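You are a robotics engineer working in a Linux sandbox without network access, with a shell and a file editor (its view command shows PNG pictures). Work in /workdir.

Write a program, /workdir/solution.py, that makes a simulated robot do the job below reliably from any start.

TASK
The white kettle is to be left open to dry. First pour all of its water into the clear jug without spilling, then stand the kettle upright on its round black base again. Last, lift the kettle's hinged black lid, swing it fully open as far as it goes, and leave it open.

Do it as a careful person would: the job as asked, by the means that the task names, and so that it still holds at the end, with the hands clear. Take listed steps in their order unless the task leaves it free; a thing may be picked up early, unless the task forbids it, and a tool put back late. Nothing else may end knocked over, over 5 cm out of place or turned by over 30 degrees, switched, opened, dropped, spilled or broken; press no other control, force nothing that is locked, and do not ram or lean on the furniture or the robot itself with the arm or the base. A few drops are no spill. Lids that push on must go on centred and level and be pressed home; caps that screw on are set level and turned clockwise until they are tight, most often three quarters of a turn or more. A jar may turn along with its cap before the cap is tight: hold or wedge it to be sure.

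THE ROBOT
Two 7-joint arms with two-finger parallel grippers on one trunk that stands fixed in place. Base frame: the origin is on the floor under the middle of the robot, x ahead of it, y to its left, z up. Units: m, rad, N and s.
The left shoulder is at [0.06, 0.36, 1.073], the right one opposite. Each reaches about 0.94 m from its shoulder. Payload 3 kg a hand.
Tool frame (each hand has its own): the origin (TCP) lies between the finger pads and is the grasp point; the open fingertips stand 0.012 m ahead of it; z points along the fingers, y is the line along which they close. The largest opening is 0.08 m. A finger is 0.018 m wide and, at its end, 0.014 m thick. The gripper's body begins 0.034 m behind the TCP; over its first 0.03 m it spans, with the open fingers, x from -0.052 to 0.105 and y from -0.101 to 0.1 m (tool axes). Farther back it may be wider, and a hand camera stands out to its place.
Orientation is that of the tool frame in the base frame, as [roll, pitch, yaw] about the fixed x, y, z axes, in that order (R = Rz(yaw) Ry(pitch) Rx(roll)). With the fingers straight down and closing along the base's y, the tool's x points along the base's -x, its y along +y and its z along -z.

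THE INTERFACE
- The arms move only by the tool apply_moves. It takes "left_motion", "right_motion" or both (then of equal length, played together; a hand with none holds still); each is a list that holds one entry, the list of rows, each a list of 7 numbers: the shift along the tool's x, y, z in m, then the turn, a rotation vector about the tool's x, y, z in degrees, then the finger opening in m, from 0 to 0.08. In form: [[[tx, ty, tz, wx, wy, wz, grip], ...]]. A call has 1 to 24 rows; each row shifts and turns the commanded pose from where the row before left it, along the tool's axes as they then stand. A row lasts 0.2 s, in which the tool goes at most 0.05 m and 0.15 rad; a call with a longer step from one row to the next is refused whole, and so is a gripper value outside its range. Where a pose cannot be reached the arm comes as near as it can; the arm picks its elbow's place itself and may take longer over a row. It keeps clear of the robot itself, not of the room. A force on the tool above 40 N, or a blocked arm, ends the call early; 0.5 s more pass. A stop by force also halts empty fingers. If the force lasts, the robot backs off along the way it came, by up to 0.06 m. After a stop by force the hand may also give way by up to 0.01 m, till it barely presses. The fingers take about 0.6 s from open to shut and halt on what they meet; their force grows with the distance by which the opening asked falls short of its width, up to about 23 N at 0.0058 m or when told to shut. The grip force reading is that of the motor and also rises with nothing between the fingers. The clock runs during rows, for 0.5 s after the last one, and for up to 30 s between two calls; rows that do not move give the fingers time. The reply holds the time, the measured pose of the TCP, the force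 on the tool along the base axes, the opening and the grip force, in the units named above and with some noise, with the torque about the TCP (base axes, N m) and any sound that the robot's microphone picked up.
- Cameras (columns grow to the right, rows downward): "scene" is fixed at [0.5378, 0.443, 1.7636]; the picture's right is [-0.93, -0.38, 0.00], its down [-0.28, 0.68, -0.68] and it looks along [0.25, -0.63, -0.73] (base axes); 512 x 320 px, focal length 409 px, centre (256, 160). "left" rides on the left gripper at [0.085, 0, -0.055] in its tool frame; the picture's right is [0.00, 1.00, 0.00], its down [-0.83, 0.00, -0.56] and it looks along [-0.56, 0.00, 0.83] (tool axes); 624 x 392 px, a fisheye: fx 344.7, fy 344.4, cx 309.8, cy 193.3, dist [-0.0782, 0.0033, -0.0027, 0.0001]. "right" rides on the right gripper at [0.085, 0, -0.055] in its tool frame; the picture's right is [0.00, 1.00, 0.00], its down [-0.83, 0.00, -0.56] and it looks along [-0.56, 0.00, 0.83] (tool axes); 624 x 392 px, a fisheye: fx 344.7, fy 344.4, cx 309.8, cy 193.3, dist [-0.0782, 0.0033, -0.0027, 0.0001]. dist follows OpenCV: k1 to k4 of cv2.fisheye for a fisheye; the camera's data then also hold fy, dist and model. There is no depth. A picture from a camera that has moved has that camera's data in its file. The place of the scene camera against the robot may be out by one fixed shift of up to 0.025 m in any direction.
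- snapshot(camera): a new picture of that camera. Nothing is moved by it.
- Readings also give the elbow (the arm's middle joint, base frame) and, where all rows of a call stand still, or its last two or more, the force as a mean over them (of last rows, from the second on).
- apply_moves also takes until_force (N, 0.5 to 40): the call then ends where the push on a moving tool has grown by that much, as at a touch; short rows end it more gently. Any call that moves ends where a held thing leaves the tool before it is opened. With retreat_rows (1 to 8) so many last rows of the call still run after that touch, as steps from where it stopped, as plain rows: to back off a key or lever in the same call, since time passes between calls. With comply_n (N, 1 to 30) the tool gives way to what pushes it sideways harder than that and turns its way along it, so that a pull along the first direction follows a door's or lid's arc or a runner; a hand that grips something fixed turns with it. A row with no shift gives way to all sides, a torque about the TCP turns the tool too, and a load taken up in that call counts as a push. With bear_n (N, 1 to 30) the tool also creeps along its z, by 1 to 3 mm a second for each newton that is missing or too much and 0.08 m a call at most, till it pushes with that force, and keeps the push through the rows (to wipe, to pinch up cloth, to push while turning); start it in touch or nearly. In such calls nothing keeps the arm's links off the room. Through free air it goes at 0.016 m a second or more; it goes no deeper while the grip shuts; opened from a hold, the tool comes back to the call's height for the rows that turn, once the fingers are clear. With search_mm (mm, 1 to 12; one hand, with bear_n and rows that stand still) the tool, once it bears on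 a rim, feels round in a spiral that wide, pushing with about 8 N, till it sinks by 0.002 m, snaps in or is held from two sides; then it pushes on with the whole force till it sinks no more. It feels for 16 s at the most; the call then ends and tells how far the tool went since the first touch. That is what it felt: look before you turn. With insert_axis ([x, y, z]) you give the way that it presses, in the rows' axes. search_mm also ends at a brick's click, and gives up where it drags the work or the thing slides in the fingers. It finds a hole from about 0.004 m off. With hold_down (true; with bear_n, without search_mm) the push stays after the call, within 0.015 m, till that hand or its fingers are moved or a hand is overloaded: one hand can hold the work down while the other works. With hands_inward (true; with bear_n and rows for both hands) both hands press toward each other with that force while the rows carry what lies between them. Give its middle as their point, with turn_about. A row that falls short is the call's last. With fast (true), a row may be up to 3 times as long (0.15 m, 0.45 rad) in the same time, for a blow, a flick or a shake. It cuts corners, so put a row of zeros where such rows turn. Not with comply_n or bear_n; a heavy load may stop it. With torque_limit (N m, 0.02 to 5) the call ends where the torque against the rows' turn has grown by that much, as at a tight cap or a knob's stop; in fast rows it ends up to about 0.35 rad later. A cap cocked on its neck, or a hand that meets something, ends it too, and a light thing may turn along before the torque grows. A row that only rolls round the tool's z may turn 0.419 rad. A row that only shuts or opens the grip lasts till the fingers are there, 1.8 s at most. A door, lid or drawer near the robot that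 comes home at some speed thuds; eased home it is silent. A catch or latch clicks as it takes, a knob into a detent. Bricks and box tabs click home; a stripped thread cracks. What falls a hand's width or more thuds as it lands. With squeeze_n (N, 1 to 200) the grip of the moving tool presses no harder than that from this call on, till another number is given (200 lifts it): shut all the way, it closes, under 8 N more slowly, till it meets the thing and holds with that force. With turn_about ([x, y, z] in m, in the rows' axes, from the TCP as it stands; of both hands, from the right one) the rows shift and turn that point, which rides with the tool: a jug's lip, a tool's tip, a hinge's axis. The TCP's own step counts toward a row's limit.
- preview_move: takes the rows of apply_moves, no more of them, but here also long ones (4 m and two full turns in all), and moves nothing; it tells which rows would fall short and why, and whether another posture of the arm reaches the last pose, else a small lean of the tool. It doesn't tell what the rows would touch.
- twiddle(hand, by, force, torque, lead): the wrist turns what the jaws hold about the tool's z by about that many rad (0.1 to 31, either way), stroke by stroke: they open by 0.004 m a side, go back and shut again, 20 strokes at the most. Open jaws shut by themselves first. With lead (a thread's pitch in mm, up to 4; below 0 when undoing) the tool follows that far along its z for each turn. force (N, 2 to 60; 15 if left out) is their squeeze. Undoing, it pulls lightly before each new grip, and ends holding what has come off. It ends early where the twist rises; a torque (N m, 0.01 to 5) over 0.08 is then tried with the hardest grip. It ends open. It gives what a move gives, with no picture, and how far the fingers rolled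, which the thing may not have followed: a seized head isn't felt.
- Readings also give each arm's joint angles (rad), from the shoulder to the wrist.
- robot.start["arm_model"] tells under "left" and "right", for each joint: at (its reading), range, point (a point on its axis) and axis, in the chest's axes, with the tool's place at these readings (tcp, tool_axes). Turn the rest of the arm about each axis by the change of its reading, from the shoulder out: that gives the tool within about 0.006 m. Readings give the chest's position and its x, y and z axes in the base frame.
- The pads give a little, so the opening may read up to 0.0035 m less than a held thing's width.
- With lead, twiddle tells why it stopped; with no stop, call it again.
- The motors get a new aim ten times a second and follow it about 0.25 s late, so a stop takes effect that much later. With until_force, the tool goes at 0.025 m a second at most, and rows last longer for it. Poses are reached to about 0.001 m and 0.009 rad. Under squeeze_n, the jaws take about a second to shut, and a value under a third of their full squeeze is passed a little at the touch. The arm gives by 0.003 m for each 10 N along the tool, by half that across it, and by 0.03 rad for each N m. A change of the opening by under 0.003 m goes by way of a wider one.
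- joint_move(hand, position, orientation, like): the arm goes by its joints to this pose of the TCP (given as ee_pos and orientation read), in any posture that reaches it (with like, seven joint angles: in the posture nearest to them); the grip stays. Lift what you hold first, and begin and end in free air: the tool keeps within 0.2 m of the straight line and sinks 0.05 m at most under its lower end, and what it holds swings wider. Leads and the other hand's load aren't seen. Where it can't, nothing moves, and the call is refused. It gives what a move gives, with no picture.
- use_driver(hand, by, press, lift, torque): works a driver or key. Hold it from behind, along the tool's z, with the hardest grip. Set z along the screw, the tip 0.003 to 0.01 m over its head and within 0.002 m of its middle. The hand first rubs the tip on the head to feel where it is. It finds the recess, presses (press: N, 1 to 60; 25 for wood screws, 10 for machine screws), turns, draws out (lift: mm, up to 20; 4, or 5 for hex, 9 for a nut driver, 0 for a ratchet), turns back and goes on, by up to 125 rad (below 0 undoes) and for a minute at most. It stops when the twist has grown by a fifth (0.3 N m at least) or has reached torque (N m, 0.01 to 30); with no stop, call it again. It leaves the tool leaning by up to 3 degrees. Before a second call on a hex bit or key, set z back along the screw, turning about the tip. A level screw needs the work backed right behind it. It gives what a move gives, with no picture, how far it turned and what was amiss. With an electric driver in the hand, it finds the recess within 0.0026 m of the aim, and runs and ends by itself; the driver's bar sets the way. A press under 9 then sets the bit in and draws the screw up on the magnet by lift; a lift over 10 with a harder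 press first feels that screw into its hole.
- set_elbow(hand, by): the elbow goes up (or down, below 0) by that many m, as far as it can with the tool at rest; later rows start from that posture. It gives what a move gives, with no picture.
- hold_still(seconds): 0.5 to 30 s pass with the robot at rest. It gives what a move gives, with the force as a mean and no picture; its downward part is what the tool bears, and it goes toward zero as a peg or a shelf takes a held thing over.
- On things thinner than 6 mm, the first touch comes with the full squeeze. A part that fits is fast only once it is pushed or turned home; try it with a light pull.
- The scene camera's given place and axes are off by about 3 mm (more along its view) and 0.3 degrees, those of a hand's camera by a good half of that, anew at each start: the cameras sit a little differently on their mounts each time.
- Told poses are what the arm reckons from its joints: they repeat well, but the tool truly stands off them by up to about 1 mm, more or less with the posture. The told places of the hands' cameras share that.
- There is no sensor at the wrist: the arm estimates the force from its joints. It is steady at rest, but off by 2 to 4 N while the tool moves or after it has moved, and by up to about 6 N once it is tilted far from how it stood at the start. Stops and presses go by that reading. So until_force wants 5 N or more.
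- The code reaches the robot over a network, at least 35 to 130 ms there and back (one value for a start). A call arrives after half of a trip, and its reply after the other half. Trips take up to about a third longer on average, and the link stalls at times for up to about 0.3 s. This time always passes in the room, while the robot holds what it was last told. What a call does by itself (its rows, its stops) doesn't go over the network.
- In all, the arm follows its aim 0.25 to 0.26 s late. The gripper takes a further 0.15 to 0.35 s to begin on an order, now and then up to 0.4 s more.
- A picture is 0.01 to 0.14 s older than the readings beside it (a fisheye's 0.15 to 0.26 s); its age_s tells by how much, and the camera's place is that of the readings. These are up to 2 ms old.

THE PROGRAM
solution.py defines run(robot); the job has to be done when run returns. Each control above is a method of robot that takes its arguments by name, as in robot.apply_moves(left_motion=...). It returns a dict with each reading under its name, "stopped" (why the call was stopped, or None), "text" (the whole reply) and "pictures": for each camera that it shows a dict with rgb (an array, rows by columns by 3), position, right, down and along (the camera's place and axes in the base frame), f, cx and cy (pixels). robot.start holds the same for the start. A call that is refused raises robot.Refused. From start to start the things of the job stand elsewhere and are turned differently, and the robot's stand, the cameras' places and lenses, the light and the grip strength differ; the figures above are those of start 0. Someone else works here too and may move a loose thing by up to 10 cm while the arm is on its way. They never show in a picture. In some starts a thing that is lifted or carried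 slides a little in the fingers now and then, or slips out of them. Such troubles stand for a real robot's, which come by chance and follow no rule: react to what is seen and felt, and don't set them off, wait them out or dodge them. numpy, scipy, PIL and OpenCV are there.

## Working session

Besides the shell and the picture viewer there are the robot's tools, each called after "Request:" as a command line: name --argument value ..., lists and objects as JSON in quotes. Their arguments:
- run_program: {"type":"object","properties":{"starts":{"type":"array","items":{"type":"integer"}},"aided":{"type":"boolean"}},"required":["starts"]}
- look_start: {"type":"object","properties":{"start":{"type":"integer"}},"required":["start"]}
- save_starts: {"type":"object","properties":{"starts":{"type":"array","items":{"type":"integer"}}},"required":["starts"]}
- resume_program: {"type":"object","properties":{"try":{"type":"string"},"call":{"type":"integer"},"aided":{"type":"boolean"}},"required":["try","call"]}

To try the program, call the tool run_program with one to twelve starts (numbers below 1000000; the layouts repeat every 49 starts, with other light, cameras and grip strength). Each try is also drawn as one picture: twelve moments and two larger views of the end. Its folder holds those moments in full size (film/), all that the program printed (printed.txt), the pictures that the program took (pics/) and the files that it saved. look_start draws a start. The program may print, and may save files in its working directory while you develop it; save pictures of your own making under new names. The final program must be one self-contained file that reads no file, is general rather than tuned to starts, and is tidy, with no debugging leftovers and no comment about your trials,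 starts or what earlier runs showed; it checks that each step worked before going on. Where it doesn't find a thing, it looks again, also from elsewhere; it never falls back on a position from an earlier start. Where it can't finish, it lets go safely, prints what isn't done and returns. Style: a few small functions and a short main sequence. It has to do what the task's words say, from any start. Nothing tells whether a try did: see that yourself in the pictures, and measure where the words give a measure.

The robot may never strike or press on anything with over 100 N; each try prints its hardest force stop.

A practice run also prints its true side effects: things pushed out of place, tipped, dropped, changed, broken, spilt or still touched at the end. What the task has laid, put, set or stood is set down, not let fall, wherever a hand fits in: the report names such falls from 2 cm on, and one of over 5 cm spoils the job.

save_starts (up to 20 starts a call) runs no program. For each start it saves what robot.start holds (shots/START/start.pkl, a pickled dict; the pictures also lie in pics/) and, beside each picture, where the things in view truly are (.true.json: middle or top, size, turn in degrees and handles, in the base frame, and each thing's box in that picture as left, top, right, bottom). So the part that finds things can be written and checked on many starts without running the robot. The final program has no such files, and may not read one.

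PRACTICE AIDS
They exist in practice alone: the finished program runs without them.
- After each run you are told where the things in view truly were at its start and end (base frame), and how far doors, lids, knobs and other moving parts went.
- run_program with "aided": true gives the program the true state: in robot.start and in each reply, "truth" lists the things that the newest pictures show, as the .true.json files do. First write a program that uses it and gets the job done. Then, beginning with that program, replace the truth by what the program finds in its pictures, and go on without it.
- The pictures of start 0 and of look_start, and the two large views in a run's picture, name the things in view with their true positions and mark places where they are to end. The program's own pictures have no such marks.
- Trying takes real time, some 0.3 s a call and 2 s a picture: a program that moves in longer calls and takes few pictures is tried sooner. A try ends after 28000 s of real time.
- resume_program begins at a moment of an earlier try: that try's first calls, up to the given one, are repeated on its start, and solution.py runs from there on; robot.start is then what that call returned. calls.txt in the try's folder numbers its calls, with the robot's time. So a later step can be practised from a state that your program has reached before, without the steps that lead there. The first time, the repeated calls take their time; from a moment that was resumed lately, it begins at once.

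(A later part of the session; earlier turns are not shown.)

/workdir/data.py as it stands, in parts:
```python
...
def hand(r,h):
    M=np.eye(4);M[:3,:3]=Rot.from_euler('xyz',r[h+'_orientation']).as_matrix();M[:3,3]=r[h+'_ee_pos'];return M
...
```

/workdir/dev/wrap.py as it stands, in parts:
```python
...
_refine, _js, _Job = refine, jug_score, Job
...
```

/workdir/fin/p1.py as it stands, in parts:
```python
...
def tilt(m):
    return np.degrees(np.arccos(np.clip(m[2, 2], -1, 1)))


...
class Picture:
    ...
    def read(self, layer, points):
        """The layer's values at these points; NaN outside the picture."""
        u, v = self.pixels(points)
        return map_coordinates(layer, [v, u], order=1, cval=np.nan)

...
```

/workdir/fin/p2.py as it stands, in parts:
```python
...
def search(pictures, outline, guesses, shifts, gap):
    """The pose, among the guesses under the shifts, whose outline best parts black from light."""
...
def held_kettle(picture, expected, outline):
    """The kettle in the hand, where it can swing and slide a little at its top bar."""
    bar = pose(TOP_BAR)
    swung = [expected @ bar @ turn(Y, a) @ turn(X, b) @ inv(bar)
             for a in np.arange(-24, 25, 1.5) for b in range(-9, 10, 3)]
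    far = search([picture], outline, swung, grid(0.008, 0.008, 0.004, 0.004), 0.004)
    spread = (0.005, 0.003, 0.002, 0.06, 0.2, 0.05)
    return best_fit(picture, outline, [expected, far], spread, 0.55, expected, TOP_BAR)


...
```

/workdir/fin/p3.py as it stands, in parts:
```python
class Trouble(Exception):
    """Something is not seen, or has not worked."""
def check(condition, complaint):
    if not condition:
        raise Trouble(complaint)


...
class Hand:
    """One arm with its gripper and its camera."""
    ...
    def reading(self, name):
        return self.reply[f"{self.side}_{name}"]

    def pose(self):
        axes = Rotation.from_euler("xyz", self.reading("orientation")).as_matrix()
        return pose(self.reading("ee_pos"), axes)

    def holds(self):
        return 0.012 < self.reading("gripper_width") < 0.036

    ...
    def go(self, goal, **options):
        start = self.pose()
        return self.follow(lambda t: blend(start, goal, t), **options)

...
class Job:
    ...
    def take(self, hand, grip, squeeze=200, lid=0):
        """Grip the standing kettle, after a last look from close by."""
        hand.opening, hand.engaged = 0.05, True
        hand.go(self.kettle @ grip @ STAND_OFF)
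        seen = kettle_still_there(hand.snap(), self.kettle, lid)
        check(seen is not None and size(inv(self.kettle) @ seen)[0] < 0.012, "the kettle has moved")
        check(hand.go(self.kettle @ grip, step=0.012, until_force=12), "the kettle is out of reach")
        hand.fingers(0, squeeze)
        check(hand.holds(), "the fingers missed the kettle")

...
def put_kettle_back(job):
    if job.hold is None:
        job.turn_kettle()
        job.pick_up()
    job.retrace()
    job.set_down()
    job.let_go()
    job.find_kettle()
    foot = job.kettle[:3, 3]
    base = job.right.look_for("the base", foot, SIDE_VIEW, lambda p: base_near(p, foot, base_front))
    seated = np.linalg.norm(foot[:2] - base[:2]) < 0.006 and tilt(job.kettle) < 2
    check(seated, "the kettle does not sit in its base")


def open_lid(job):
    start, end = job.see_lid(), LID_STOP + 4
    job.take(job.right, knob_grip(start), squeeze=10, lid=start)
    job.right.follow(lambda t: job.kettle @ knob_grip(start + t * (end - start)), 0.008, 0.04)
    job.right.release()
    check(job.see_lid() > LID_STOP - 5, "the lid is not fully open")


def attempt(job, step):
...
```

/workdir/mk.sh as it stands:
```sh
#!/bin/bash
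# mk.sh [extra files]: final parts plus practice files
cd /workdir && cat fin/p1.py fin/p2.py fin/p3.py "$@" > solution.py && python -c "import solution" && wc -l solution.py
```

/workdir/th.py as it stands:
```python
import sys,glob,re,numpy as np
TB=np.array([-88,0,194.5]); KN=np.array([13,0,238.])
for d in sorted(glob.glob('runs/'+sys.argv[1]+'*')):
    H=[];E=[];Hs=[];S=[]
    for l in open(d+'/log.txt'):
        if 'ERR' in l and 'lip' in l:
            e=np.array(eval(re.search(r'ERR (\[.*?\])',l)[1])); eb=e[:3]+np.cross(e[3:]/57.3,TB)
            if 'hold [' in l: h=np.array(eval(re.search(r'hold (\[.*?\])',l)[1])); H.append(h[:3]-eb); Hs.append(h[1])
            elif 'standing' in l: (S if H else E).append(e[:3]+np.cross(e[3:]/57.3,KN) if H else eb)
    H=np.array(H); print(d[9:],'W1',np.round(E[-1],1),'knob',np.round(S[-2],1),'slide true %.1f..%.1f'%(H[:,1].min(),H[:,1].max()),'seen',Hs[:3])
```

Request:
run_program --starts '[24,30,31,32,33,34,35,36,37,38,39,40]' --aided true

```text
start 24: the program ran to its end; ended at 210 s after 99 calls; force stops 0; side effects: none; picture: runs/017_start24/film.png
truly, at the start (base frame, m): kettle middle [0.78, -0.133, 0.914], turned -90.0 degrees; water jug middle [0.851, 0.132, 0.905], turned -1.0 degrees; kettle lid middle [0.781, -0.105, 1.015], turned to -0.0 degrees (shut 0.0, open 82.0)
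truly, at the end (base frame, m): kettle middle [0.763, -0.128, 0.914], turned -123.0 degrees; water jug middle [0.851, 0.132, 0.905], turned -1.0 degrees; kettle lid middle [0.751, -0.147, 1.072], turned to 82.0 degrees (shut 0.0, open 82.0); kettle switch middle [0.668, -0.096, 0.838], turned to 0.0 degrees (shut 0.0, open 14.0); kettle base middle [0.78, -0.102, 0.811], turned -90.0 degrees; mug middle [0.65, 0.08, 0.847], turned -80.0 degrees
truly, parts that move: kettle lid turns from 0 (shut) to 82 (open) degrees: -0 at the start, -0 to 82 on the way, 82 at the end; kettle switch turns from 0 (shut) to 14 (open) degrees: 0 at the start, 0 to 0 on the way, 0 at the end
The water is in the jug, and the kettle stands open on its base.

start 30: the program ran to its end; ended at 207 s after 98 calls; force stops 0; side effects: none; picture: runs/017_start30/film.png
truly, at the start (base frame, m): kettle middle [0.78, -0.183, 0.914], turned -90.0 degrees; water jug middle [0.92, 0.168, 0.905], turned 70.0 degrees; kettle lid middle [0.781, -0.155, 1.015], turned to -0.0 degrees (shut 0.0, open 82.0)
truly, at the end (base frame, m): kettle middle [0.763, -0.174, 0.914], turned -122.0 degrees; water jug middle [0.92, 0.168, 0.905], turned 70.0 degrees; kettle lid middle [0.752, -0.192, 1.072], turned to 82.0 degrees (shut 0.0, open 82.0); kettle switch middle [0.669, -0.143, 0.838], turned to 0.0 degrees (shut 0.0, open 14.0); kettle base middle [0.78, -0.152, 0.811], turned -90.0 degrees; mug middle [0.65, 0.03, 0.847], turned -80.0 degrees
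truly, parts that move: kettle lid turns from 0 (shut) to 82 (open) degrees: -0 at the start, -0 to 82 on the way, 82 at the end; kettle switch turns from 0 (shut) to 14 (open) degrees: 0 at the start, 0 to 0 on the way, 0 at the end
The water is in the jug, and the kettle stands open on its base.

start 31: the program ran to its end; ended at 216 s after 100 calls; force stops 0; side effects: none; picture: runs/017_start31/film.png
truly, at the start (base frame, m): kettle middle [0.73, -0.184, 0.914], turned -90.0 degrees; water jug middle [0.81, 0.187, 0.905], turned -159.0 degrees; kettle base top [0.73, -0.152, 0.817], turned 180.0 degrees; kettle lid middle [0.73, -0.156, 1.015], turned to -0.0 degrees (shut 0.0, open 82.0)
truly, at the end (base frame, m): kettle middle [0.711, -0.176, 0.914], turned -122.0 degrees; water jug middle [0.81, 0.187, 0.905], turned -159.0 degrees; kettle lid middle [0.7, -0.194, 1.072], turned to 82.0 degrees (shut 0.0, open 82.0); kettle switch middle [0.617, -0.145, 0.838], turned to 0.0 degrees (shut 0.0, open 14.0); kettle base middle [0.73, -0.152, 0.811], turned -90.0 degrees; mug middle [0.6, 0.03, 0.847], turned -80.0 degrees
truly, parts that move: kettle lid turns from 0 (shut) to 82 (open) degrees: -0 at the start, -0 to 82 on the way, 82 at the end; kettle switch turns from 0 (shut) to 14 (open) degrees: 0 at the start, 0 to 0 on the way, 0 at the end
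The water is in the jug, and the kettle stands open on its base.

start 32: the program ran to its end; ended at 206 s after 98 calls; force stops 0; side effects: none; picture: runs/017_start32/film.png
truly, at the start (base frame, m): kettle middle [0.73, -0.183, 0.914], turned -90.0 degrees; water jug middle [0.798, 0.147, 0.905], turned -133.0 degrees; kettle lid middle [0.731, -0.155, 1.015], turned to -0.0 degrees (shut 0.0, open 82.0)
truly, at the end (base frame, m): kettle middle [0.712, -0.176, 0.914], turned -122.0 degrees; water jug middle [0.798, 0.147, 0.905], turned -133.0 degrees; kettle lid middle [0.701, -0.194, 1.072], turned to 82.0 degrees (shut 0.0, open 82.0); kettle switch middle [0.618, -0.145, 0.838], turned to 0.0 degrees (shut 0.0, open 14.0); kettle base middle [0.73, -0.152, 0.811], turned -90.0 degrees; mug middle [0.6, 0.03, 0.847], turned -80.0 degrees
truly, parts that move: kettle lid turns from 0 (shut) to 82 (open) degrees: -0 at the start, -0 to 82 on the way, 82 at the end; kettle switch turns from 0 (shut) to 14 (open) degrees: 0 at the start, 0 to 0 on the way, 0 at the end
The water is in the jug, and the kettle stands open on its base.

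start 33: the program ran to its end; ended at 207 s after 98 calls; force stops 0; side effects: none; picture: runs/017_start33/film.png
truly, at the start (base frame, m): kettle middle [0.73, -0.133, 0.914], turned -90.0 degrees; water jug middle [0.799, 0.213, 0.905], turned 103.0 degrees; kettle lid middle [0.731, -0.105, 1.015], turned to -0.0 degrees (shut 0.0, open 82.0)
truly, at the end (base frame, m): kettle middle [0.709, -0.126, 0.914], turned -122.0 degrees; water jug middle [0.799, 0.213, 0.905], turned 103.0 degrees; kettle lid middle [0.698, -0.145, 1.072], turned to 82.0 degrees (shut 0.0, open 82.0); kettle switch middle [0.614, -0.095, 0.838], turned to 0.0 degrees (shut 0.0, open 14.0); kettle base middle [0.73, -0.102, 0.811], turned -90.0 degrees; mug middle [0.6, 0.08, 0.847], turned -80.0 degrees
truly, parts that move: kettle lid turns from 0 (shut) to 82 (open) degrees: -0 at the start, -0 to 82 on the way, 82 at the end; kettle switch turns from 0 (shut) to 14 (open) degrees: 0 at the start, 0 to 0 on the way, 0 at the end
The water is in the jug, and the kettle stands open on its base.

start 34: the program ran to its end; ended at 213 s after 100 calls; force stops 0; side effects: none; picture: runs/017_start34/film.png
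truly, at the start (base frame, m): kettle middle [0.78, -0.184, 0.914], turned -90.0 degrees; water jug middle [0.841, 0.152, 0.905], turned -34.0 degrees; kettle lid middle [0.78, -0.156, 1.015], turned to -0.0 degrees (shut 0.0, open 82.0)
truly, at the end (base frame, m): kettle middle [0.759, -0.179, 0.914], turned -121.0 degrees; water jug middle [0.841, 0.152, 0.905], turned -34.0 degrees; kettle base top [0.78, -0.152, 0.817], turned 180.0 degrees; kettle lid middle [0.749, -0.198, 1.072], turned to 81.8 degrees (shut 0.0, open 82.0); kettle switch middle [0.664, -0.15, 0.838], turned to 0.0 degrees (shut 0.0, open 14.0); kettle base middle [0.78, -0.152, 0.811], turned -90.0 degrees; mug middle [0.65, 0.03, 0.847], turned -80.0 degrees
truly, parts that move: kettle lid turns from 0 (shut) to 82 (open) degrees: -0 at the start, -0 to 82 on the way, 81.8 at the end; kettle switch turns from 0 (shut) to 14 (open) degrees: 0 at the start, 0 to 0 on the way, 0 at the end
The water is in the jug, and the kettle stands open on its base.

start 35: the program ran to its end; ended at 204 s after 98 calls; force stops 0; side effects: none; picture: runs/017_start35/film.png
truly, at the start (base frame, m): kettle middle [0.78, -0.134, 0.914], turned -90.0 degrees; water jug middle [0.834, 0.173, 0.905], turned -45.0 degrees; kettle lid middle [0.781, -0.106, 1.015], turned to -0.0 degrees (shut 0.0, open 82.0)
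truly, at the end (base frame, m): kettle middle [0.761, -0.125, 0.914], turned -123.0 degrees; water jug middle [0.834, 0.173, 0.905], turned -45.0 degrees; kettle lid middle [0.75, -0.144, 1.072], turned to 82.0 degrees (shut 0.0, open 82.0); kettle switch middle [0.667, -0.093, 0.838], turned to 0.0 degrees (shut 0.0, open 14.0); kettle base middle [0.78, -0.102, 0.811], turned -90.0 degrees; mug middle [0.65, 0.08, 0.847], turned -80.0 degrees
truly, parts that move: kettle lid turns from 0 (shut) to 82 (open) degrees: -0 at the start, -0 to 82 on the way, 82 at the end; kettle switch turns from 0 (shut) to 14 (open) degrees: 0 at the start, 0 to 0 on the way, 0 at the end
The water is in the jug, and the kettle stands open on its base.

start 36: the program ran to its end; ended at 207 s after 100 calls; force stops 0; side effects: none; picture: runs/017_start36/film.png
truly, at the start (base frame, m): kettle middle [0.73, -0.133, 0.914], turned -90.0 degrees; water jug middle [0.839, 0.219, 0.905], turned -127.0 degrees; kettle lid middle [0.731, -0.105, 1.015], turned to -0.0 degrees (shut 0.0, open 82.0)
truly, at the end (base frame, m): kettle middle [0.712, -0.125, 0.914], turned -122.0 degrees; water jug middle [0.839, 0.219, 0.905], turned -127.0 degrees; kettle lid middle [0.701, -0.144, 1.072], turned to 82.0 degrees (shut 0.0, open 82.0); kettle switch middle [0.617, -0.095, 0.838], turned to 0.0 degrees (shut 0.0, open 14.0); kettle base middle [0.73, -0.102, 0.811], turned -90.0 degrees; mug middle [0.6, 0.08, 0.847], turned -80.0 degrees
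truly, parts that move: kettle lid turns from 0 (shut) to 82 (open) degrees: -0 at the start, -0 to 82 on the way, 82 at the end; kettle switch turns from 0 (shut) to 14 (open) degrees: 0 at the start, 0 to 0 on the way, 0 at the end
The water is in the jug, and the kettle stands open on its base.

start 37: the program ran to its end; ended at 202 s after 98 calls; force stops 0; side effects: none; picture: runs/017_start37/film.png
truly, at the start (base frame, m): kettle middle [0.73, -0.183, 0.914], turned -90.0 degrees; water jug middle [0.786, 0.183, 0.905], turned 112.0 degrees; kettle lid middle [0.731, -0.155, 1.015], turned to -0.0 degrees (shut 0.0, open 82.0)
truly, at the end (base frame, m): kettle middle [0.709, -0.18, 0.914], turned -122.0 degrees; water jug middle [0.786, 0.183, 0.905], turned 112.0 degrees; kettle lid middle [0.698, -0.199, 1.072], turned to 81.8 degrees (shut 0.0, open 82.0); kettle switch middle [0.614, -0.15, 0.838], turned to 0.0 degrees (shut 0.0, open 14.0); kettle base middle [0.73, -0.152, 0.811], turned -90.0 degrees; mug middle [0.6, 0.03, 0.847], turned -80.0 degrees
truly, parts that move: kettle lid turns from 0 (shut) to 82 (open) degrees: -0 at the start, -0 to 82 on the way, 81.8 at the end; kettle switch turns from 0 (shut) to 14 (open) degrees: 0 at the start, 0 to 0 on the way, 0 at the end
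The water is in the jug, and the kettle stands open on its base.

start 38: the program ran to its end; ended at 209 s after 100 calls; force stops 0; side effects: none; picture: runs/017_start38/film.png
truly, at the start (base frame, m): kettle middle [0.73, -0.183, 0.914], turned -90.0 degrees; water jug middle [0.85, 0.175, 0.905], turned -112.0 degrees; kettle lid middle [0.731, -0.155, 1.015], turned to -0.0 degrees (shut 0.0, open 82.0)
truly, at the end (base frame, m): kettle middle [0.713, -0.176, 0.914], turned -123.0 degrees; water jug middle [0.85, 0.175, 0.905], turned -112.0 degrees; kettle lid middle [0.702, -0.194, 1.072], turned to 82.0 degrees (shut 0.0, open 82.0); kettle switch middle [0.619, -0.144, 0.838], turned to 0.0 degrees (shut 0.0, open 14.0); kettle base middle [0.73, -0.152, 0.811], turned -90.0 degrees; mug middle [0.6, 0.03, 0.847], turned -80.0 degrees
truly, parts that move: kettle lid turns from 0 (shut) to 82 (open) degrees: -0 at the start, -0 to 82 on the way, 82 at the end; kettle switch turns from 0 (shut) to 14 (open) degrees: 0 at the start, 0 to 0 on the way, 0 at the end
The water is in the jug, and the kettle stands open on its base.

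start 39: the program ran to its end; ended at 203 s after 98 calls; force stops 0; side effects: none; picture: runs/017_start39/film.png
truly, at the start (base frame, m): kettle middle [0.73, -0.184, 0.914], turned -90.0 degrees; water jug middle [0.807, 0.178, 0.905], turned 160.0 degrees; kettle lid middle [0.73, -0.156, 1.015], turned to -0.0 degrees (shut 0.0, open 82.0)
truly, at the end (base frame, m): kettle middle [0.713, -0.177, 0.914], turned -122.0 degrees; water jug middle [0.807, 0.178, 0.905], turned 160.0 degrees; kettle base top [0.73, -0.152, 0.817], turned 180.0 degrees; kettle lid middle [0.702, -0.195, 1.072], turned to 82.0 degrees (shut 0.0, open 82.0); kettle switch middle [0.619, -0.145, 0.838], turned to 0.0 degrees (shut 0.0, open 14.0); kettle base middle [0.73, -0.152, 0.811], turned -90.0 degrees; mug middle [0.6, 0.03, 0.847], turned -80.0 degrees
truly, parts that move: kettle lid turns from 0 (shut) to 82 (open) degrees: -0 at the start, -0 to 82 on the way, 82 at the end; kettle switch turns from 0 (shut) to 14 (open) degrees: 0 at the start, 0 to 0 on the way, 0 at the end
The water is in the jug, and the kettle stands open on its base.

start 40: the program ran to its end; ended at 209 s after 98 calls; force stops 0; side effects: none; picture: runs/017_start40/film.png
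truly, at the start (base frame, m): kettle middle [0.78, -0.134, 0.914], turned -90.0 degrees; water jug middle [0.864, 0.236, 0.905], turned 16.0 degrees; kettle lid middle [0.781, -0.106, 1.015], turned to -0.0 degrees (shut 0.0, open 82.0)
truly, at the end (base frame, m): kettle middle [0.76, -0.132, 0.914], turned -122.0 degrees; water jug middle [0.864, 0.236, 0.905], turned 16.0 degrees; kettle lid middle [0.749, -0.15, 1.072], turned to 81.8 degrees (shut 0.0, open 82.0); kettle switch middle [0.665, -0.1, 0.838], turned to 0.0 degrees (shut 0.0, open 14.0); kettle base middle [0.78, -0.102, 0.811], turned -90.0 degrees; mug middle [0.65, 0.08, 0.847], turned -80.0 degrees
truly, parts that move: kettle lid turns from 0 (shut) to 82 (open) degrees: -0 at the start, -0 to 82 on the way, 81.8 at the end; kettle switch turns from 0 (shut) to 14 (open) degrees: 0 at the start, 0 to 0 on the way, 0 at the end
The water is in the jug, and the kettle stands open on its base.
```

```bash
cd /workdir; python sm.py 017; python th.py 017; for s in 34 37 33; do tail -15 runs/017_start$s/log.txt | cut -c1-170 | sed 's/apply_moves/mv/; s/, /,/g; s/ q .*//'; done
```

```text
017_start24 t 209.5 F25 w 23.8-32.3 lip7 jug9 hold [-10, -4, -4, 2, -21, 6] sh s0.84 k0.71 j0.55 h0.68 b0.95 lv [17, 17, 36, 42, 44, 44] lid [0.0, 83.0] stop ['#80']
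017_start30 t 207.2 F32 w 23.6-24.8 lip5 jug3 hold [-2, -4, 3, 3, 4, 2] sh s0.84 k0.72 j0.48 h0.65 b0.98 lv [18, 24, 36, 45, 44, 44] lid [0.0, 82.0] stop ['#79']
017_start31 t 215.5 F33 w 23.8-26.6 lip4 jug8 hold [-3, -5, 3, -2, -8, 9] sh s0.86 k0.71 j0.43 h0.65 b0.95 lv [16, 20, 32, 43, 43, 43] lid [0.0, 80.0] stop ['#81']
017_start32 t 205.4 F29 w 23.6-25.6 lip5 jug3 hold [-2, -2, -2, 3, -5, 2] sh s0.84 k0.68 j0.52 h0.69 b0.95 lv [17, 20, 30, 43, 43, 43] lid [0.0, 82.0] stop ['#79']
017_start33 t 206.6 F34 w 23.8-24.7 lip5 jug6 hold [2, 2, 2, 2, 3, 1] sh s0.82 k0.75 j0.50 h0.64 b0.95 lv [17, 22, 36, 44, 43, 43] lid [0.0, 84.0] stop ['#79']
017_start34 t 213.1 F21 w 23.8-32.6 lip4 jug5 hold [-2, 1, -2, 2, -17, 3] sh s0.84 k0.75 j0.49 h0.65 b0.95 lv [17, 17, 33, 45, 44, 44] lid [0.0, 81.0] stop ['#81']
017_start35 t 203.6 F36 w 23.7-25.5 lip5 jug7 hold [2, -2, -3, 2, -5, 6] sh s0.87 k0.73 j0.54 h0.69 b0.95 lv [16, 19, 36, 44, 44, 43] lid [0.0, 80.0] stop ['#79']
017_start36 t 207.0 F32 w 23.7-24.3 lip5 jug5 hold [-3, -4, 2, -4, 2, 7] sh s0.87 k0.75 j0.48 h0.64 b0.98 lv [15, 20, 34, 42, 42, 42] lid [0.0, 82.0] stop ['#81']
017_start37 t 202.4 F41 w 23.9-25.0 lip6 jug6 hold [4, -2, -3, 2, 4, 1] sh s0.84 k0.72 j0.51 h0.70 b0.95 lv [18, 24, 37, 46, 45, 45] lid [0.0, 82.0] stop ['#79']
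017_start38 t 209.1 F31 w 23.6-26.4 lip3 jug5 hold [-2, -2, -2, 4, -7, 4] sh s0.86 k0.70 j0.48 h0.68 b0.95 lv [16, 19, 31, 44, 44, 44] lid [0.0, 83.0] stop ['#81']
017_start39 t 202.4 F32 w 23.9-24.8 lip4 jug7 hold [-3, -2, -2, 1, 3, 1] sh s0.86 k0.70 j0.53 h0.69 b0.95 lv [17, 22, 34, 43, 43, 42] lid [0.0, 85.0] stop ['#79']
017_start40 t 208.5 F28 w 23.8-28.8 lip7 jug4 hold [-4, -5, -4, 2, -14, 8] sh s0.85 k0.71 j0.53 h0.70 b0.95 lv [16, 19, 33, 43, 44, 44] lid [0.0, 83.0] stop ['#79']
start24 W1 [ 2.  -0.8 -0.1] knob [-1.9 -0.2  1.9] slide true -3.4..0.3 seen [np.float64(-0.6), np.float64(-0.3), np.float64(-0.9)]
start30 W1 [-0.5  2.2 -0.2] knob [-0.5  1.6  0.2] slide true -2.3..-1.0 seen [np.float64(-1.1), np.float64(-0.4), np.float64(-1.1)]
start31 W1 [ 1.7 -0.2 -0.3] knob [-2.4  0.7  2.3] slide true -3.8..-0.3 seen [np.float64(-1.0), np.float64(-1.6), np.float64(-2.1)]
start32 W1 [ 0.6  0.9 -1.2] knob [-2.3  1.8 -1.4] slide true -2.4..-0.7 seen [np.float64(-0.9), np.float64(-0.3), np.float64(-0.7)]
start33 W1 [ 0.9  0.8 -0.2] knob [-1.9  3.   2.5] slide true -1.4..-0.4 seen [np.float64(-0.0), np.float64(1.5), np.float64(-0.5)]
start34 W1 [ 1.5 -0.3 -0.4] knob [-2.   2.8  1.3] slide true -0.4..0.7 seen [np.float64(-0.1), np.float64(0.8), np.float64(0.1)]
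start35 W1 [ 0.4  0.7 -1.8] knob [-1.   2.3 -0.3] slide true -2.3..-0.3 seen [np.float64(-0.2), np.float64(0.5), np.float64(0.3)]
start36 W1 [ 1.6 -0.6 -1.2] knob [-1.8  2.1  0.3] slide true -2.8..0.6 seen [np.float64(0.2), np.float64(1.1), np.float64(-0.7)]
start37 W1 [ 0.4  0.5 -0.9] knob [-3.1  3.3 -0.3] slide true -1.2..-0.4 seen [np.float64(0.0), np.float64(1.0), np.float64(-0.1)]
start38 W1 [ 1.   1.6 -1.2] knob [-1.1  2.6 -0. ] slide true -2.6..-1.1 seen [np.float64(-0.8), np.float64(-0.2), np.float64(-0.9)]
start39 W1 [ 0.5 -0.5 -0.7] knob [-1.5  1.   1.8] slide true -1.0..0.3 seen [np.float64(-0.5), np.float64(0.9), np.float64(0.2)]
start40 W1 [-0.1 -0.4 -0.7] knob [-3.4  1.1  1. ] slide true -4.3..0.6 seen [np.float64(-0.2), np.float64(1.2), np.float64(-2.3)]
181.5 #88 base_near [ 0.781  -0.1529  0.799 ] share 1.00
186.8   #89 mv right [0.5915,-0.2463,1.1512] F [-0.7,-2.6,-1.0] w 0.08 0.1
186.8 #90 standing_kettle K [ 0.7801 -0.1517  0.8015] head 58.0 tilt 0.5 ERR [-1.6,0.2,1.3,-0.6,-0.1,0.6] lip [-3.5,0.1,1.4] share 0.97
186.8 #90 lid_angle 0.0 share 0.00
190.7   #91 mv right [0.7726,-0.1587,1.1261] F [-0.7,-1.9,-0.7] w 0.0499 0.2
190.7 #92 kettle_still_there K [ 0.7829 -0.1517  0.8001] head 57.8 tilt 0.5 ERR [-0.1,-2.2,-0.1,-0.6,-0.1,0.4] lip [-0.4,-0.1,-0.0] share 0.75
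195.3   #93 mv right [0.7844,-0.1397,1.0405] F [-0.1,-1.9,-0.4] w 0.0499 0.0
198.3   #94 mv right [0.7847,-0.1402,1.0404] F [0.1,-1.5,0.4] w 0.0234 9.8
202.3   #95 mv right [0.7659,-0.1698,1.0836] F [1.6,-2.7,-1.1] w 0.0234 10.4
206.3   #96 mv right [0.7357,-0.2185,1.0931] F [1.8,-2.9,-2.1] w 0.0234 10.1
207.5   #97 mv right [0.7352,-0.2186,1.0931] F [0.6,-3.2,-0.2] w 0.0502 0.1
210.1   #98 mv right [0.691,-0.2895,1.1279] F [0.6,-2.5,-1.6] w 0.0502 0.1
213.1   #99 mv right [0.5893,-0.2468,1.1541] F [-0.4,-2.9,0.3] w 0.08 0.0
213.1 #100 standing_kettle K [ 0.7739 -0.1525  0.802 ] head 59.3 tilt 0.4 ERR [-1.4,0.7,2.0,-0.3,-0.4,-0.1] lip [-2.9,-1.4,2.5] share 0.90
213.1 #100 lid_angle 81.0 share 0.00
171.0 #86 base_near [ 0.7286 -0.1527  0.7981] share 1.00
176.1   #87 mv right [0.5383,-0.2445,1.1504] F [-1.3,-0.7,0.6] w 0.0801 0.1
176.1 #88 standing_kettle K [ 0.7257 -0.1515  0.7993] head 58.0 tilt 0.2 ERR [-2.7,3.2,-0.3,-0.0,-0.1,0.5] lip [-5.0,-0.4,-0.2] share 0.94
176.1 #88 lid_angle 0.0 share 0.00
180.1   #89 mv right [0.7204,-0.1585,1.124] F [-0.7,-0.9,2.1] w 0.0499 0.0
180.1 #90 kettle_still_there K [ 0.729  -0.1518  0.7985] head 57.9 tilt 0.2 ERR [-1.3,0.3,-1.2,-0.0,-0.1,0.3] lip [-1.6,-0.9,-1.1] share 0.72
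184.6   #91 mv right [0.7318,-0.1395,1.0378] F [-1.5,-1.3,0.3] w 0.0499 0.0
187.6   #92 mv right [0.7321,-0.1397,1.0381] F [-1.3,-1.0,0.0] w 0.0234 10.5
191.5   #93 mv right [0.7137,-0.1695,1.0817] F [-2.2,-0.7,-0.7] w 0.0234 10.4
195.5   #94 mv right [0.6835,-0.2178,1.0913] F [2.2,1.2,-4.5] w 0.0234 10.4
196.8   #95 mv right [0.6835,-0.2177,1.0913] F [0.3,0.3,0.8] w 0.0502 0.1
199.4   #96 mv right [0.6384,-0.2884,1.1267] F [-1.2,-0.3,1.0] w 0.0502 0.0
202.4   #97 mv right [0.5366,-0.2469,1.1515] F [-0.1,-1.2,0.1] w 0.0801 0.1
202.4 #98 standing_kettle K [ 0.721  -0.1543  0.8005] head 58.7 tilt 0.1 ERR [-3.1,3.2,0.6,-0.0,0.0,0.2] lip [-4.5,-0.8,0.6] share 0.94
202.4 #98 lid_angle 82.0 share 0.00
174.8 #86 base_near [ 0.7304 -0.1025  0.7993] share 1.00
180.2   #87 mv right [0.541,-0.1938,1.1526] F [-0.7,-1.0,3.0] w 0.0799 0.0
180.2 #88 standing_kettle K [ 0.7274 -0.1003  0.8021] head 58.0 tilt 0.5 ERR [-1.5,2.0,2.5,-0.2,-0.1,0.7] lip [-4.0,0.5,2.5] share 0.95
180.2 #88 lid_angle 0.0 share 0.00
184.1   #89 mv right [0.7202,-0.1076,1.1262] F [-0.8,-0.2,1.0] w 0.0499 0.0
184.1 #90 kettle_still_there K [ 0.7308 -0.101   0.8006] head 57.8 tilt 0.5 ERR [-0.2,-1.2,1.0,-0.2,-0.1,0.5] lip [-0.4,-0.3,1.1] share 0.75
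188.7   #91 mv right [0.733,-0.0873,1.0399] F [0.3,-1.8,2.3] w 0.0499 0.1
191.8   #92 mv right [0.7334,-0.0877,1.0402] F [0.4,-1.4,1.8] w 0.0235 8.6
195.8   #93 mv right [0.7136,-0.1187,1.0845] F [1.7,-3.0,-1.0] w 0.0235 8.7
199.8   #94 mv right [0.6843,-0.1655,1.0938] F [2.3,0.6,1.5] w 0.0235 8.2
201.0   #95 mv right [0.6842,-0.1656,1.0938] F [1.6,-1.4,2.9] w 0.0504 0.0
203.6   #96 mv right [0.6393,-0.2362,1.1282] F [1.7,0.4,1.0] w 0.0504 0.1
206.6   #97 mv right [0.538,-0.1948,1.1557] F [-0.1,0.0,1.8] w 0.0799 0.1
206.6 #98 standing_kettle K [ 0.7234 -0.1     0.8017] head 58.8 tilt 0.5 ERR [-1.2,1.4,2.1,-0.5,-0.2,0.8] lip [-4.6,0.4,2.4] share 0.94
206.6 #98 lid_angle 84.0 share 0.00
```

```bash
cd /workdir && cat > ed.py <<'EOF'
def edit(f,pairs):
    p=open(f).read()
    for a,b in pairs:
        assert p.count(a)==1,(p.count(a),a)
        p=p.replace(a,b)
    open(f,'w').write(p)
EOF
python - <<'EOF'
import glob,re,numpy as np
for d in sorted(glob.glob('runs/01[47]*')):
    h=np.array([eval(re.search(r'hold (\[.*?\])',l)[1]) for l in open(d+'/log.txt') if 'hold [' in l]); j=np.abs(np.diff(h,axis=0)).max(0)
    if j[4]>12 or j[5]>6: print(d,np.round(j),np.round(h[:,4]).astype(int))
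from ed import edit
edit('fin/p2.py',[("np.arange(-24, 25, 1.5)","np.arange(-36, 37, 1.5)")])
edit('fin/p3.py',[
('''self.reading("gripper_width") < 0.036''','''self.reading("gripper_width") < 0.044'''),
('''        check(hand.go(self.kettle @ grip, step=0.012''','''        if hand is self.right:  # the left one sees it less well than the side view did
            self.kettle = seen
        check(hand.go(self.kettle @ grip, step=0.012'''),
("< 0.006 and tilt(job.kettle) < 2","< 0.006 and tilt(job.kettle) < 1.5"),
('''"the lid is not fully open")
''','''"the lid is not fully open")
    check(tilt(job.kettle) < 1.5, "the kettle has been tilted in its base")
'''),
])
EOF
cat > dev/fault1.py <<'EOF'


# injected faults (practice only)
_n = {}
def _count(k): _n[k] = _n.get(k, 0) + 1; return _n[k]
_ka, _fj, _pu, _bn, _tip, _kg, _follow, _sk = kettle_anywhere, _Job.find_jug, _Job.pick_up, base_near, _Job.tip, knob_grip, Hand.follow, _Job.search_kettle
def kettle_anywhere(p):
    r = _ka(p); return pose((-0.1, -0.3, 0.05)) @ r if _count('ka') == 1 else r
def _find_jug(s):
    _fj(s)
    if _count('fj') == 2: s.jug = s.jug + (-0.06, 0.075, 0)
def _pick(s):
    if _count('pu') == 1: s.kettle = pose((-0.04, -0.04, 0)) @ s.kettle
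    _pu(s)
def _tipf(s, a, t):
    if a == 91 and _count('tip') == 1: raise Trouble('injected in the pour')
    return _tip(s, a, t)
def base_near(p, g, *o):
    r = _bn(p, g, *o); return r + (0, -0.007, 0) if not o and _count('bn') == 2 else r
def _fol(s, path, *a, **k):
    if a == (0.008, 0.04) and _count('lid') == 1: return _follow(s, lambda t: path(0.55 * t), *a, **k)
    if a == (0.008, 0.04) and _n['lid'] == 2: return _follow(s, lambda t: path(0.7 * t), *a, **k)
    return _follow(s, path, *a, **k)
_Job.find_jug, _Job.pick_up, _Job.tip, Hand.follow = _find_jug, _pick, _tipf, _fol
EOF
./mk.sh dev/wrap.py dev/fault1.py
```

```text
runs/014_start20 [ 4.  2.  2.  1. 12.  1.] [ 13  13  10   2   0  -2  -7 -10 -11 -11 -11 -11   1   1   2   2   3]
runs/014_start27 [ 3.  1.  2.  1. 15.  1.] [ 11  12   8   1   0  -6 -10 -13 -13 -13 -13 -14   1   2   2   3   3]
runs/017_start24 [ 8.  1.  5.  1. 21.  1.] [  2   5   4   0  -1  -2 -12 -12 -16 -16 -21 -21   0   1   1   2   2]
runs/017_start34 [ 2.  1.  2.  0. 18.  1.] [ 12  14   7   1  -3  -9 -14 -16 -16 -17 -17 -17   1   2   4   4   4]
runs/017_start40 [ 5.  4.  3.  2. 14.  2.] [  5   4   1   0   0  -3  -7  -9 -13 -13 -14 -14   0   2   3   3   3]
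830 solution.py
```

Request:
run_program --starts '[41,42]' --aided true

```text
start 41: the program ran to its end; ended at 432 s after 198 calls; force stops 0; side effects: none; picture: runs/018_start41/film.png
truly, at the start (base frame, m): kettle middle [0.78, -0.233, 0.914], turned -90.0 degrees; water jug middle [0.871, 0.097, 0.905], turned 49.0 degrees; kettle lid middle [0.781, -0.205, 1.015], turned to -0.0 degrees (shut 0.0, open 82.0)
truly, at the end (base frame, m): kettle middle [0.765, -0.232, 0.914], turned -123.0 degrees; water jug middle [0.871, 0.097, 0.905], turned 49.0 degrees; kettle lid middle [0.754, -0.251, 1.072], turned to 82.0 degrees (shut 0.0, open 82.0); kettle switch middle [0.671, -0.2, 0.838], turned to 0.0 degrees (shut 0.0, open 14.0); kettle base middle [0.78, -0.202, 0.811], turned -90.0 degrees; mug middle [0.65, -0.02, 0.847], turned -80.0 degrees
truly, parts that move: kettle lid turns from 0 (shut) to 82 (open) degrees: -0 at the start, -0 to 82 on the way, 82 at the end; kettle switch turns from 0 (shut) to 14 (open) degrees: 0 at the start, 0 to 0 on the way, 0 at the end
Trouble: the kettle has moved
Trouble: injected in the pour
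Trouble: the lid is not fully open
Trouble: the lid is not fully open
The water is in the jug, and the kettle stands open on its base.

start 42: the program ran to its end; ended at 445 s after 205 calls; force stops 0; side effects: none; picture: runs/018_start42/film.png
truly, at the start (base frame, m): kettle middle [0.73, -0.183, 0.914], turned -90.0 degrees; water jug middle [0.778, 0.21, 0.905], turned 3.0 degrees; kettle lid middle [0.731, -0.155, 1.015], turned to -0.0 degrees (shut 0.0, open 82.0)
truly, at the end (base frame, m): kettle middle [0.713, -0.182, 0.914], turned -121.0 degrees; water jug middle [0.778, 0.21, 0.905], turned 3.0 degrees; kettle base top [0.73, -0.152, 0.817], turned 180.0 degrees; kettle lid middle [0.703, -0.201, 1.072], turned to 82.0 degrees (shut 0.0, open 82.0); kettle switch middle [0.618, -0.153, 0.838], turned to 0.0 degrees (shut 0.0, open 14.0); kettle base middle [0.73, -0.152, 0.811], turned -90.0 degrees; mug middle [0.6, 0.03, 0.847], turned -80.0 degrees
truly, parts that move: kettle lid turns from 0 (shut) to 82 (open) degrees: -0 at the start, -0 to 82 on the way, 82 at the end; kettle switch turns from 0 (shut) to 14 (open) degrees: 0 at the start, 0 to 0 on the way, 0 at the end
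Trouble: the kettle has moved
Trouble: injected in the pour
Trouble: the lid is not fully open
Trouble: the lid is not fully open
The water is in the jug, and the kettle stands open on its base.
```

```bash
cd /workdir; python sm.py 018; for s in 41 42; do echo; grep -E 'kettle_anywhere|lid_angle|base_near|STOP|NONE' runs/018_start$s/log.txt | cut -c1-110 | sed 's/apply_moves/mv/; s/, /,/g'; done; grep -A14 'base_near' runs/018_start42/log.txt | grep -E 'held|standing|base_near' | cut -c1-130 | sed -n '8,26p'
```

```text
018_start41 t 431.9 F24 w 23.8-28.6 lip4 jug4 hold [-2, -2, -2, 4, -12, 3] sh s0.21 k0.11 j0.43 h0.69 b0.95 lv [18, 20, 20, 20, 44, 44] lid [0.0, 0.0, 0.0, 0.0, 0.0, 84.0] stop ['#82', '#157'] #2standing_kettle0.21 #20kettle_still_there0.11
018_start42 t 444.6 F21 w 23.7-31.9 lip6 jug5 hold [7, -1, -4, 3, 28, -6] sh s0.15 k0.12 j0.35 h0.72 b0.95 lv [19, 19, 20, 20, 46, 45] lid [0.0, 0.0, 0.0, 0.0, 0.0, 83.0] stop ['#86', '#164'] #2standing_kettle0.15 #20kettle_still_there0.12 #45jug_near0.35

0.0 #0 kettle_anywhere K [ 0.77  -0.2    0.805] head 90.0 tilt 0.0 share 0.00
5.6 #2 standing_kettle NONE share 0.21
11.3 #4 kettle_anywhere K [ 0.78 -0.2   0.8 ] head 90.0 tilt 0.0 share 0.00
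52.1 #20 kettle_still_there NONE share 0.11
168.8 #73 base_near [ 0.7807 -0.202   0.7985] share 0.95
182.5   #82 mv left [0.7318,-0.2757,0.9954] F [-3.2,1.0,-5.5] w 0.0265 23.8 q [0.7,1.2,0.1,0.8
324.9 #148 base_near [ 0.7809 -0.2021  0.7987] share 0.95
339.4   #157 mv left [0.7313,-0.2795,0.995] F [-3.1,-0.1,-3.5] w 0.0238 23.8 q [0.7,1.2,0.2,0.
351.9 #164 base_near [ 0.7808 -0.2023  0.7991] share 1.00
357.3 #166 lid_angle 0.0 share 0.00
378.6 #175 lid_angle 0.0 share 0.00
380.7 #177 lid_angle 0.0 share 0.00
403.7 #186 lid_angle 0.0 share 0.00
405.9 #188 lid_angle 0.0 share 0.00
431.9 #198 lid_angle 84.0 share 0.00

0.0 #0 kettle_anywhere K [ 0.725 -0.155  0.8  ] head 90.0 tilt 0.0 share 0.00
5.2 #2 standing_kettle NONE share 0.15
10.4 #4 kettle_anywhere K [ 0.73  -0.155  0.8  ] head 90.0 tilt 0.0 share 0.00
51.3 #20 kettle_still_there NONE share 0.12
110.8 #45 jug_near NONE share 0.35
177.0 #77 base_near [ 0.7301 -0.1528  0.7989] share 0.95
192.6   #86 mv left [0.6786,-0.2301,0.9944] F [-0.4,0.3,-6.0] w 0.0304 21.3 q [0.5,0.9,0.5,1.4
339.2 #155 base_near [ 0.73   -0.1526  0.7987] share 0.95
352.8   #164 mv left [0.6815,-0.232,0.9956] F [0.4,0.1,-1.7] w 0.0241 20.4 q [0.4,0.9,0.6,1.4,
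364.5 #171 base_near [ 0.73  -0.153  0.799] share 1.00
369.6 #173 lid_angle 0.0 share 0.00
390.8 #182 lid_angle 0.0 share 0.00
392.7 #184 lid_angle 0.0 share 0.00
416.2 #193 lid_angle 0.0 share 0.00
418.3 #195 lid_angle 0.0 share 0.00
444.6 #205 lid_angle 83.0 share 0.00
339.2 #156 held_kettle K [ 0.6944 -0.2023  0.9099] head 55.1 tilt 17.4 ERR [2.5, 0.7, -0.6, 0.1, -0.3, -0.2] lip [0.8, 1.2, -0.7] 
342.9 #158 held_kettle K [ 0.7297 -0.1656  0.8488] head 57.6 tilt 1.3 ERR [-1.3, -0.7, 0.4, -0.1, 0.3, -0.4] lip [0.5, -0.6, 0.0] 
345.2 #160 held_kettle K [ 0.7295 -0.1621  0.8243] head 57.7 tilt 0.9 ERR [-3.5, -1.5, 0.2, -0.4, 0.9, 0.3] lip [-0.5, 0.0, -1.0] 
347.2 #162 held_kettle K [ 0.7285 -0.1586  0.8102] head 57.1 tilt 0.3 ERR [-1.2, 0.1, 0.1, 0.1, 0.3, 0.0] lip [0.1, -0.0, -0.3] ho
352.8 #165 held_kettle K [ 0.7312 -0.1597  0.8008] head 57.8 tilt 0.6 ERR [-1.1, -0.9, -0.1, -0.3, 0.5, -0.2] lip [0.5, 0.5, -0.7]
364.5 #171 base_near [ 0.73  -0.153  0.799] share 1.00
369.6 #173 standing_kettle K [ 0.7296 -0.1576  0.8003] head 58.5 tilt 0.2 ERR [-1.1, -0.4, 0.4, -0.4, -0.2, -0.0] lip [-1.9, -1.0,
390.8 #182 standing_kettle K [ 0.7284 -0.1572  0.8014] head 59.2 tilt 0.3 ERR [-2.0, 0.8, 1.5, -0.2, -0.2, -0.0] lip [-2.6, -1.6, 
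```

```bash
cd /workdir && cat mk.sh && ./mk.sh && wc solution.py && cat fin/p1.py
```

```text
#!/bin/bash
# mk.sh [extra files]: final parts plus practice files
cd /workdir && cat fin/p1.py fin/p2.py fin/p3.py "$@" > solution.py && python -c "import solution" && wc -l solution.py
753 solution.py
  753  4033 32714 solution.py
"""Pour the kettle's water into the jug, stand the kettle on its base and leave its lid open.

The right hand turns the kettle, watches while the left hand pours, and opens the lid. Things are
found by fitting their outlines to the pictures. Poses are 4 x 4 matrices, angles are in degrees.
"""
from functools import partial

import cv2
import numpy as np
from scipy.interpolate import CubicSpline
from scipy.ndimage import map_coordinates
from scipy.spatial.transform import Rotation

inv = np.linalg.inv
X, Y, Z = np.eye(3)


def unit(v):
    return v / (np.linalg.norm(v, axis=-1, keepdims=True) + 1e-12)


def dot(a, b):
    return (a * b).sum(-1)


def pose(place=(0, 0, 0), axes=np.eye(3)):
    m = np.eye(4)
    m[:3, :3], m[:3, 3] = axes, place
    return m


def turn(axis, degrees):
    return pose(axes=Rotation.from_rotvec(axis * np.radians(degrees)).as_matrix())


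def twist(m):
    """Shift and rotation vector of a pose."""
    return np.r_[m[:3, 3], Rotation.from_matrix(m[:3, :3]).as_rotvec()]


def untwist(v):
    return pose(v[:3], Rotation.from_rotvec(v[3:6]).as_matrix())


def blend(a, b, t):
    return a @ untwist(t * twist(inv(a) @ b))


def apply(m, points):
    return points @ m[:3, :3].T + m[:3, 3]


def heading(m):
    return np.degrees(np.arctan2(-m[0, 1], m[1, 1]))


def tilt(m):
    return np.degrees(np.arccos(np.clip(m[2, 2], -1, 1)))


def stand(place, towards, tipped=0):
    return pose(place) @ turn(Z, towards) @ turn(Y, tipped)


class Picture:
    """A camera's picture as log brightness and as tint, to be read at points of the room."""

    def __init__(self, data, mount_error=np.zeros(3)):
        self.data, self.f = data, data["f"]
        self.axes = np.array([data["right"], data["down"], data["along"]], float)
        self.eye = data["position"] + mount_error @ self.axes
        rgb = np.float32(data["rgb"]) + 8
        self.light = np.log(cv2.GaussianBlur(rgb.mean(2), (0, 0), 0.7))
        self.redness = cv2.GaussianBlur(np.log(rgb[..., 0] / rgb[..., 1:].mean(2)), (0, 0), 1.5)

    def pixels(self, points):
        x, y, z = np.moveaxis((points - self.eye) @ self.axes.T, -1, 0)
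        if self.data.get("model") == "fisheye":
            r = np.hypot(x, y) + 1e-9
            a = np.minimum(np.arctan2(r, z), 1.4)
            scale = a * np.polyval([*self.data["dist"][::-1], 1], a * a) / r
        else:
            scale = 1 / np.maximum(z, 1e-3)
        return (self.data["cx"] + self.f * x * scale,
                self.data["cy"] + self.data.get("fy", self.f) * y * scale)

    def read(self, layer, points):
        """The layer's values at these points; NaN outside the picture."""
        u, v = self.pixels(points)
        return map_coordinates(layer, [v, u], order=1, cval=np.nan)

    def rise(self, layer, rows, places, start, end, full):
        """For an outline put at each of the places: by how much, as a share of 'full', the layer
        rises across it on average."""
        a, b = (self.read(layer, rows[:, :3] + s * rows[:, 3:] + places[:, None]) for s in (start, end))
        return np.nan_to_num(np.clip((b - a) / full, -1, 1)).sum(1) / max(1, len(rows))
```

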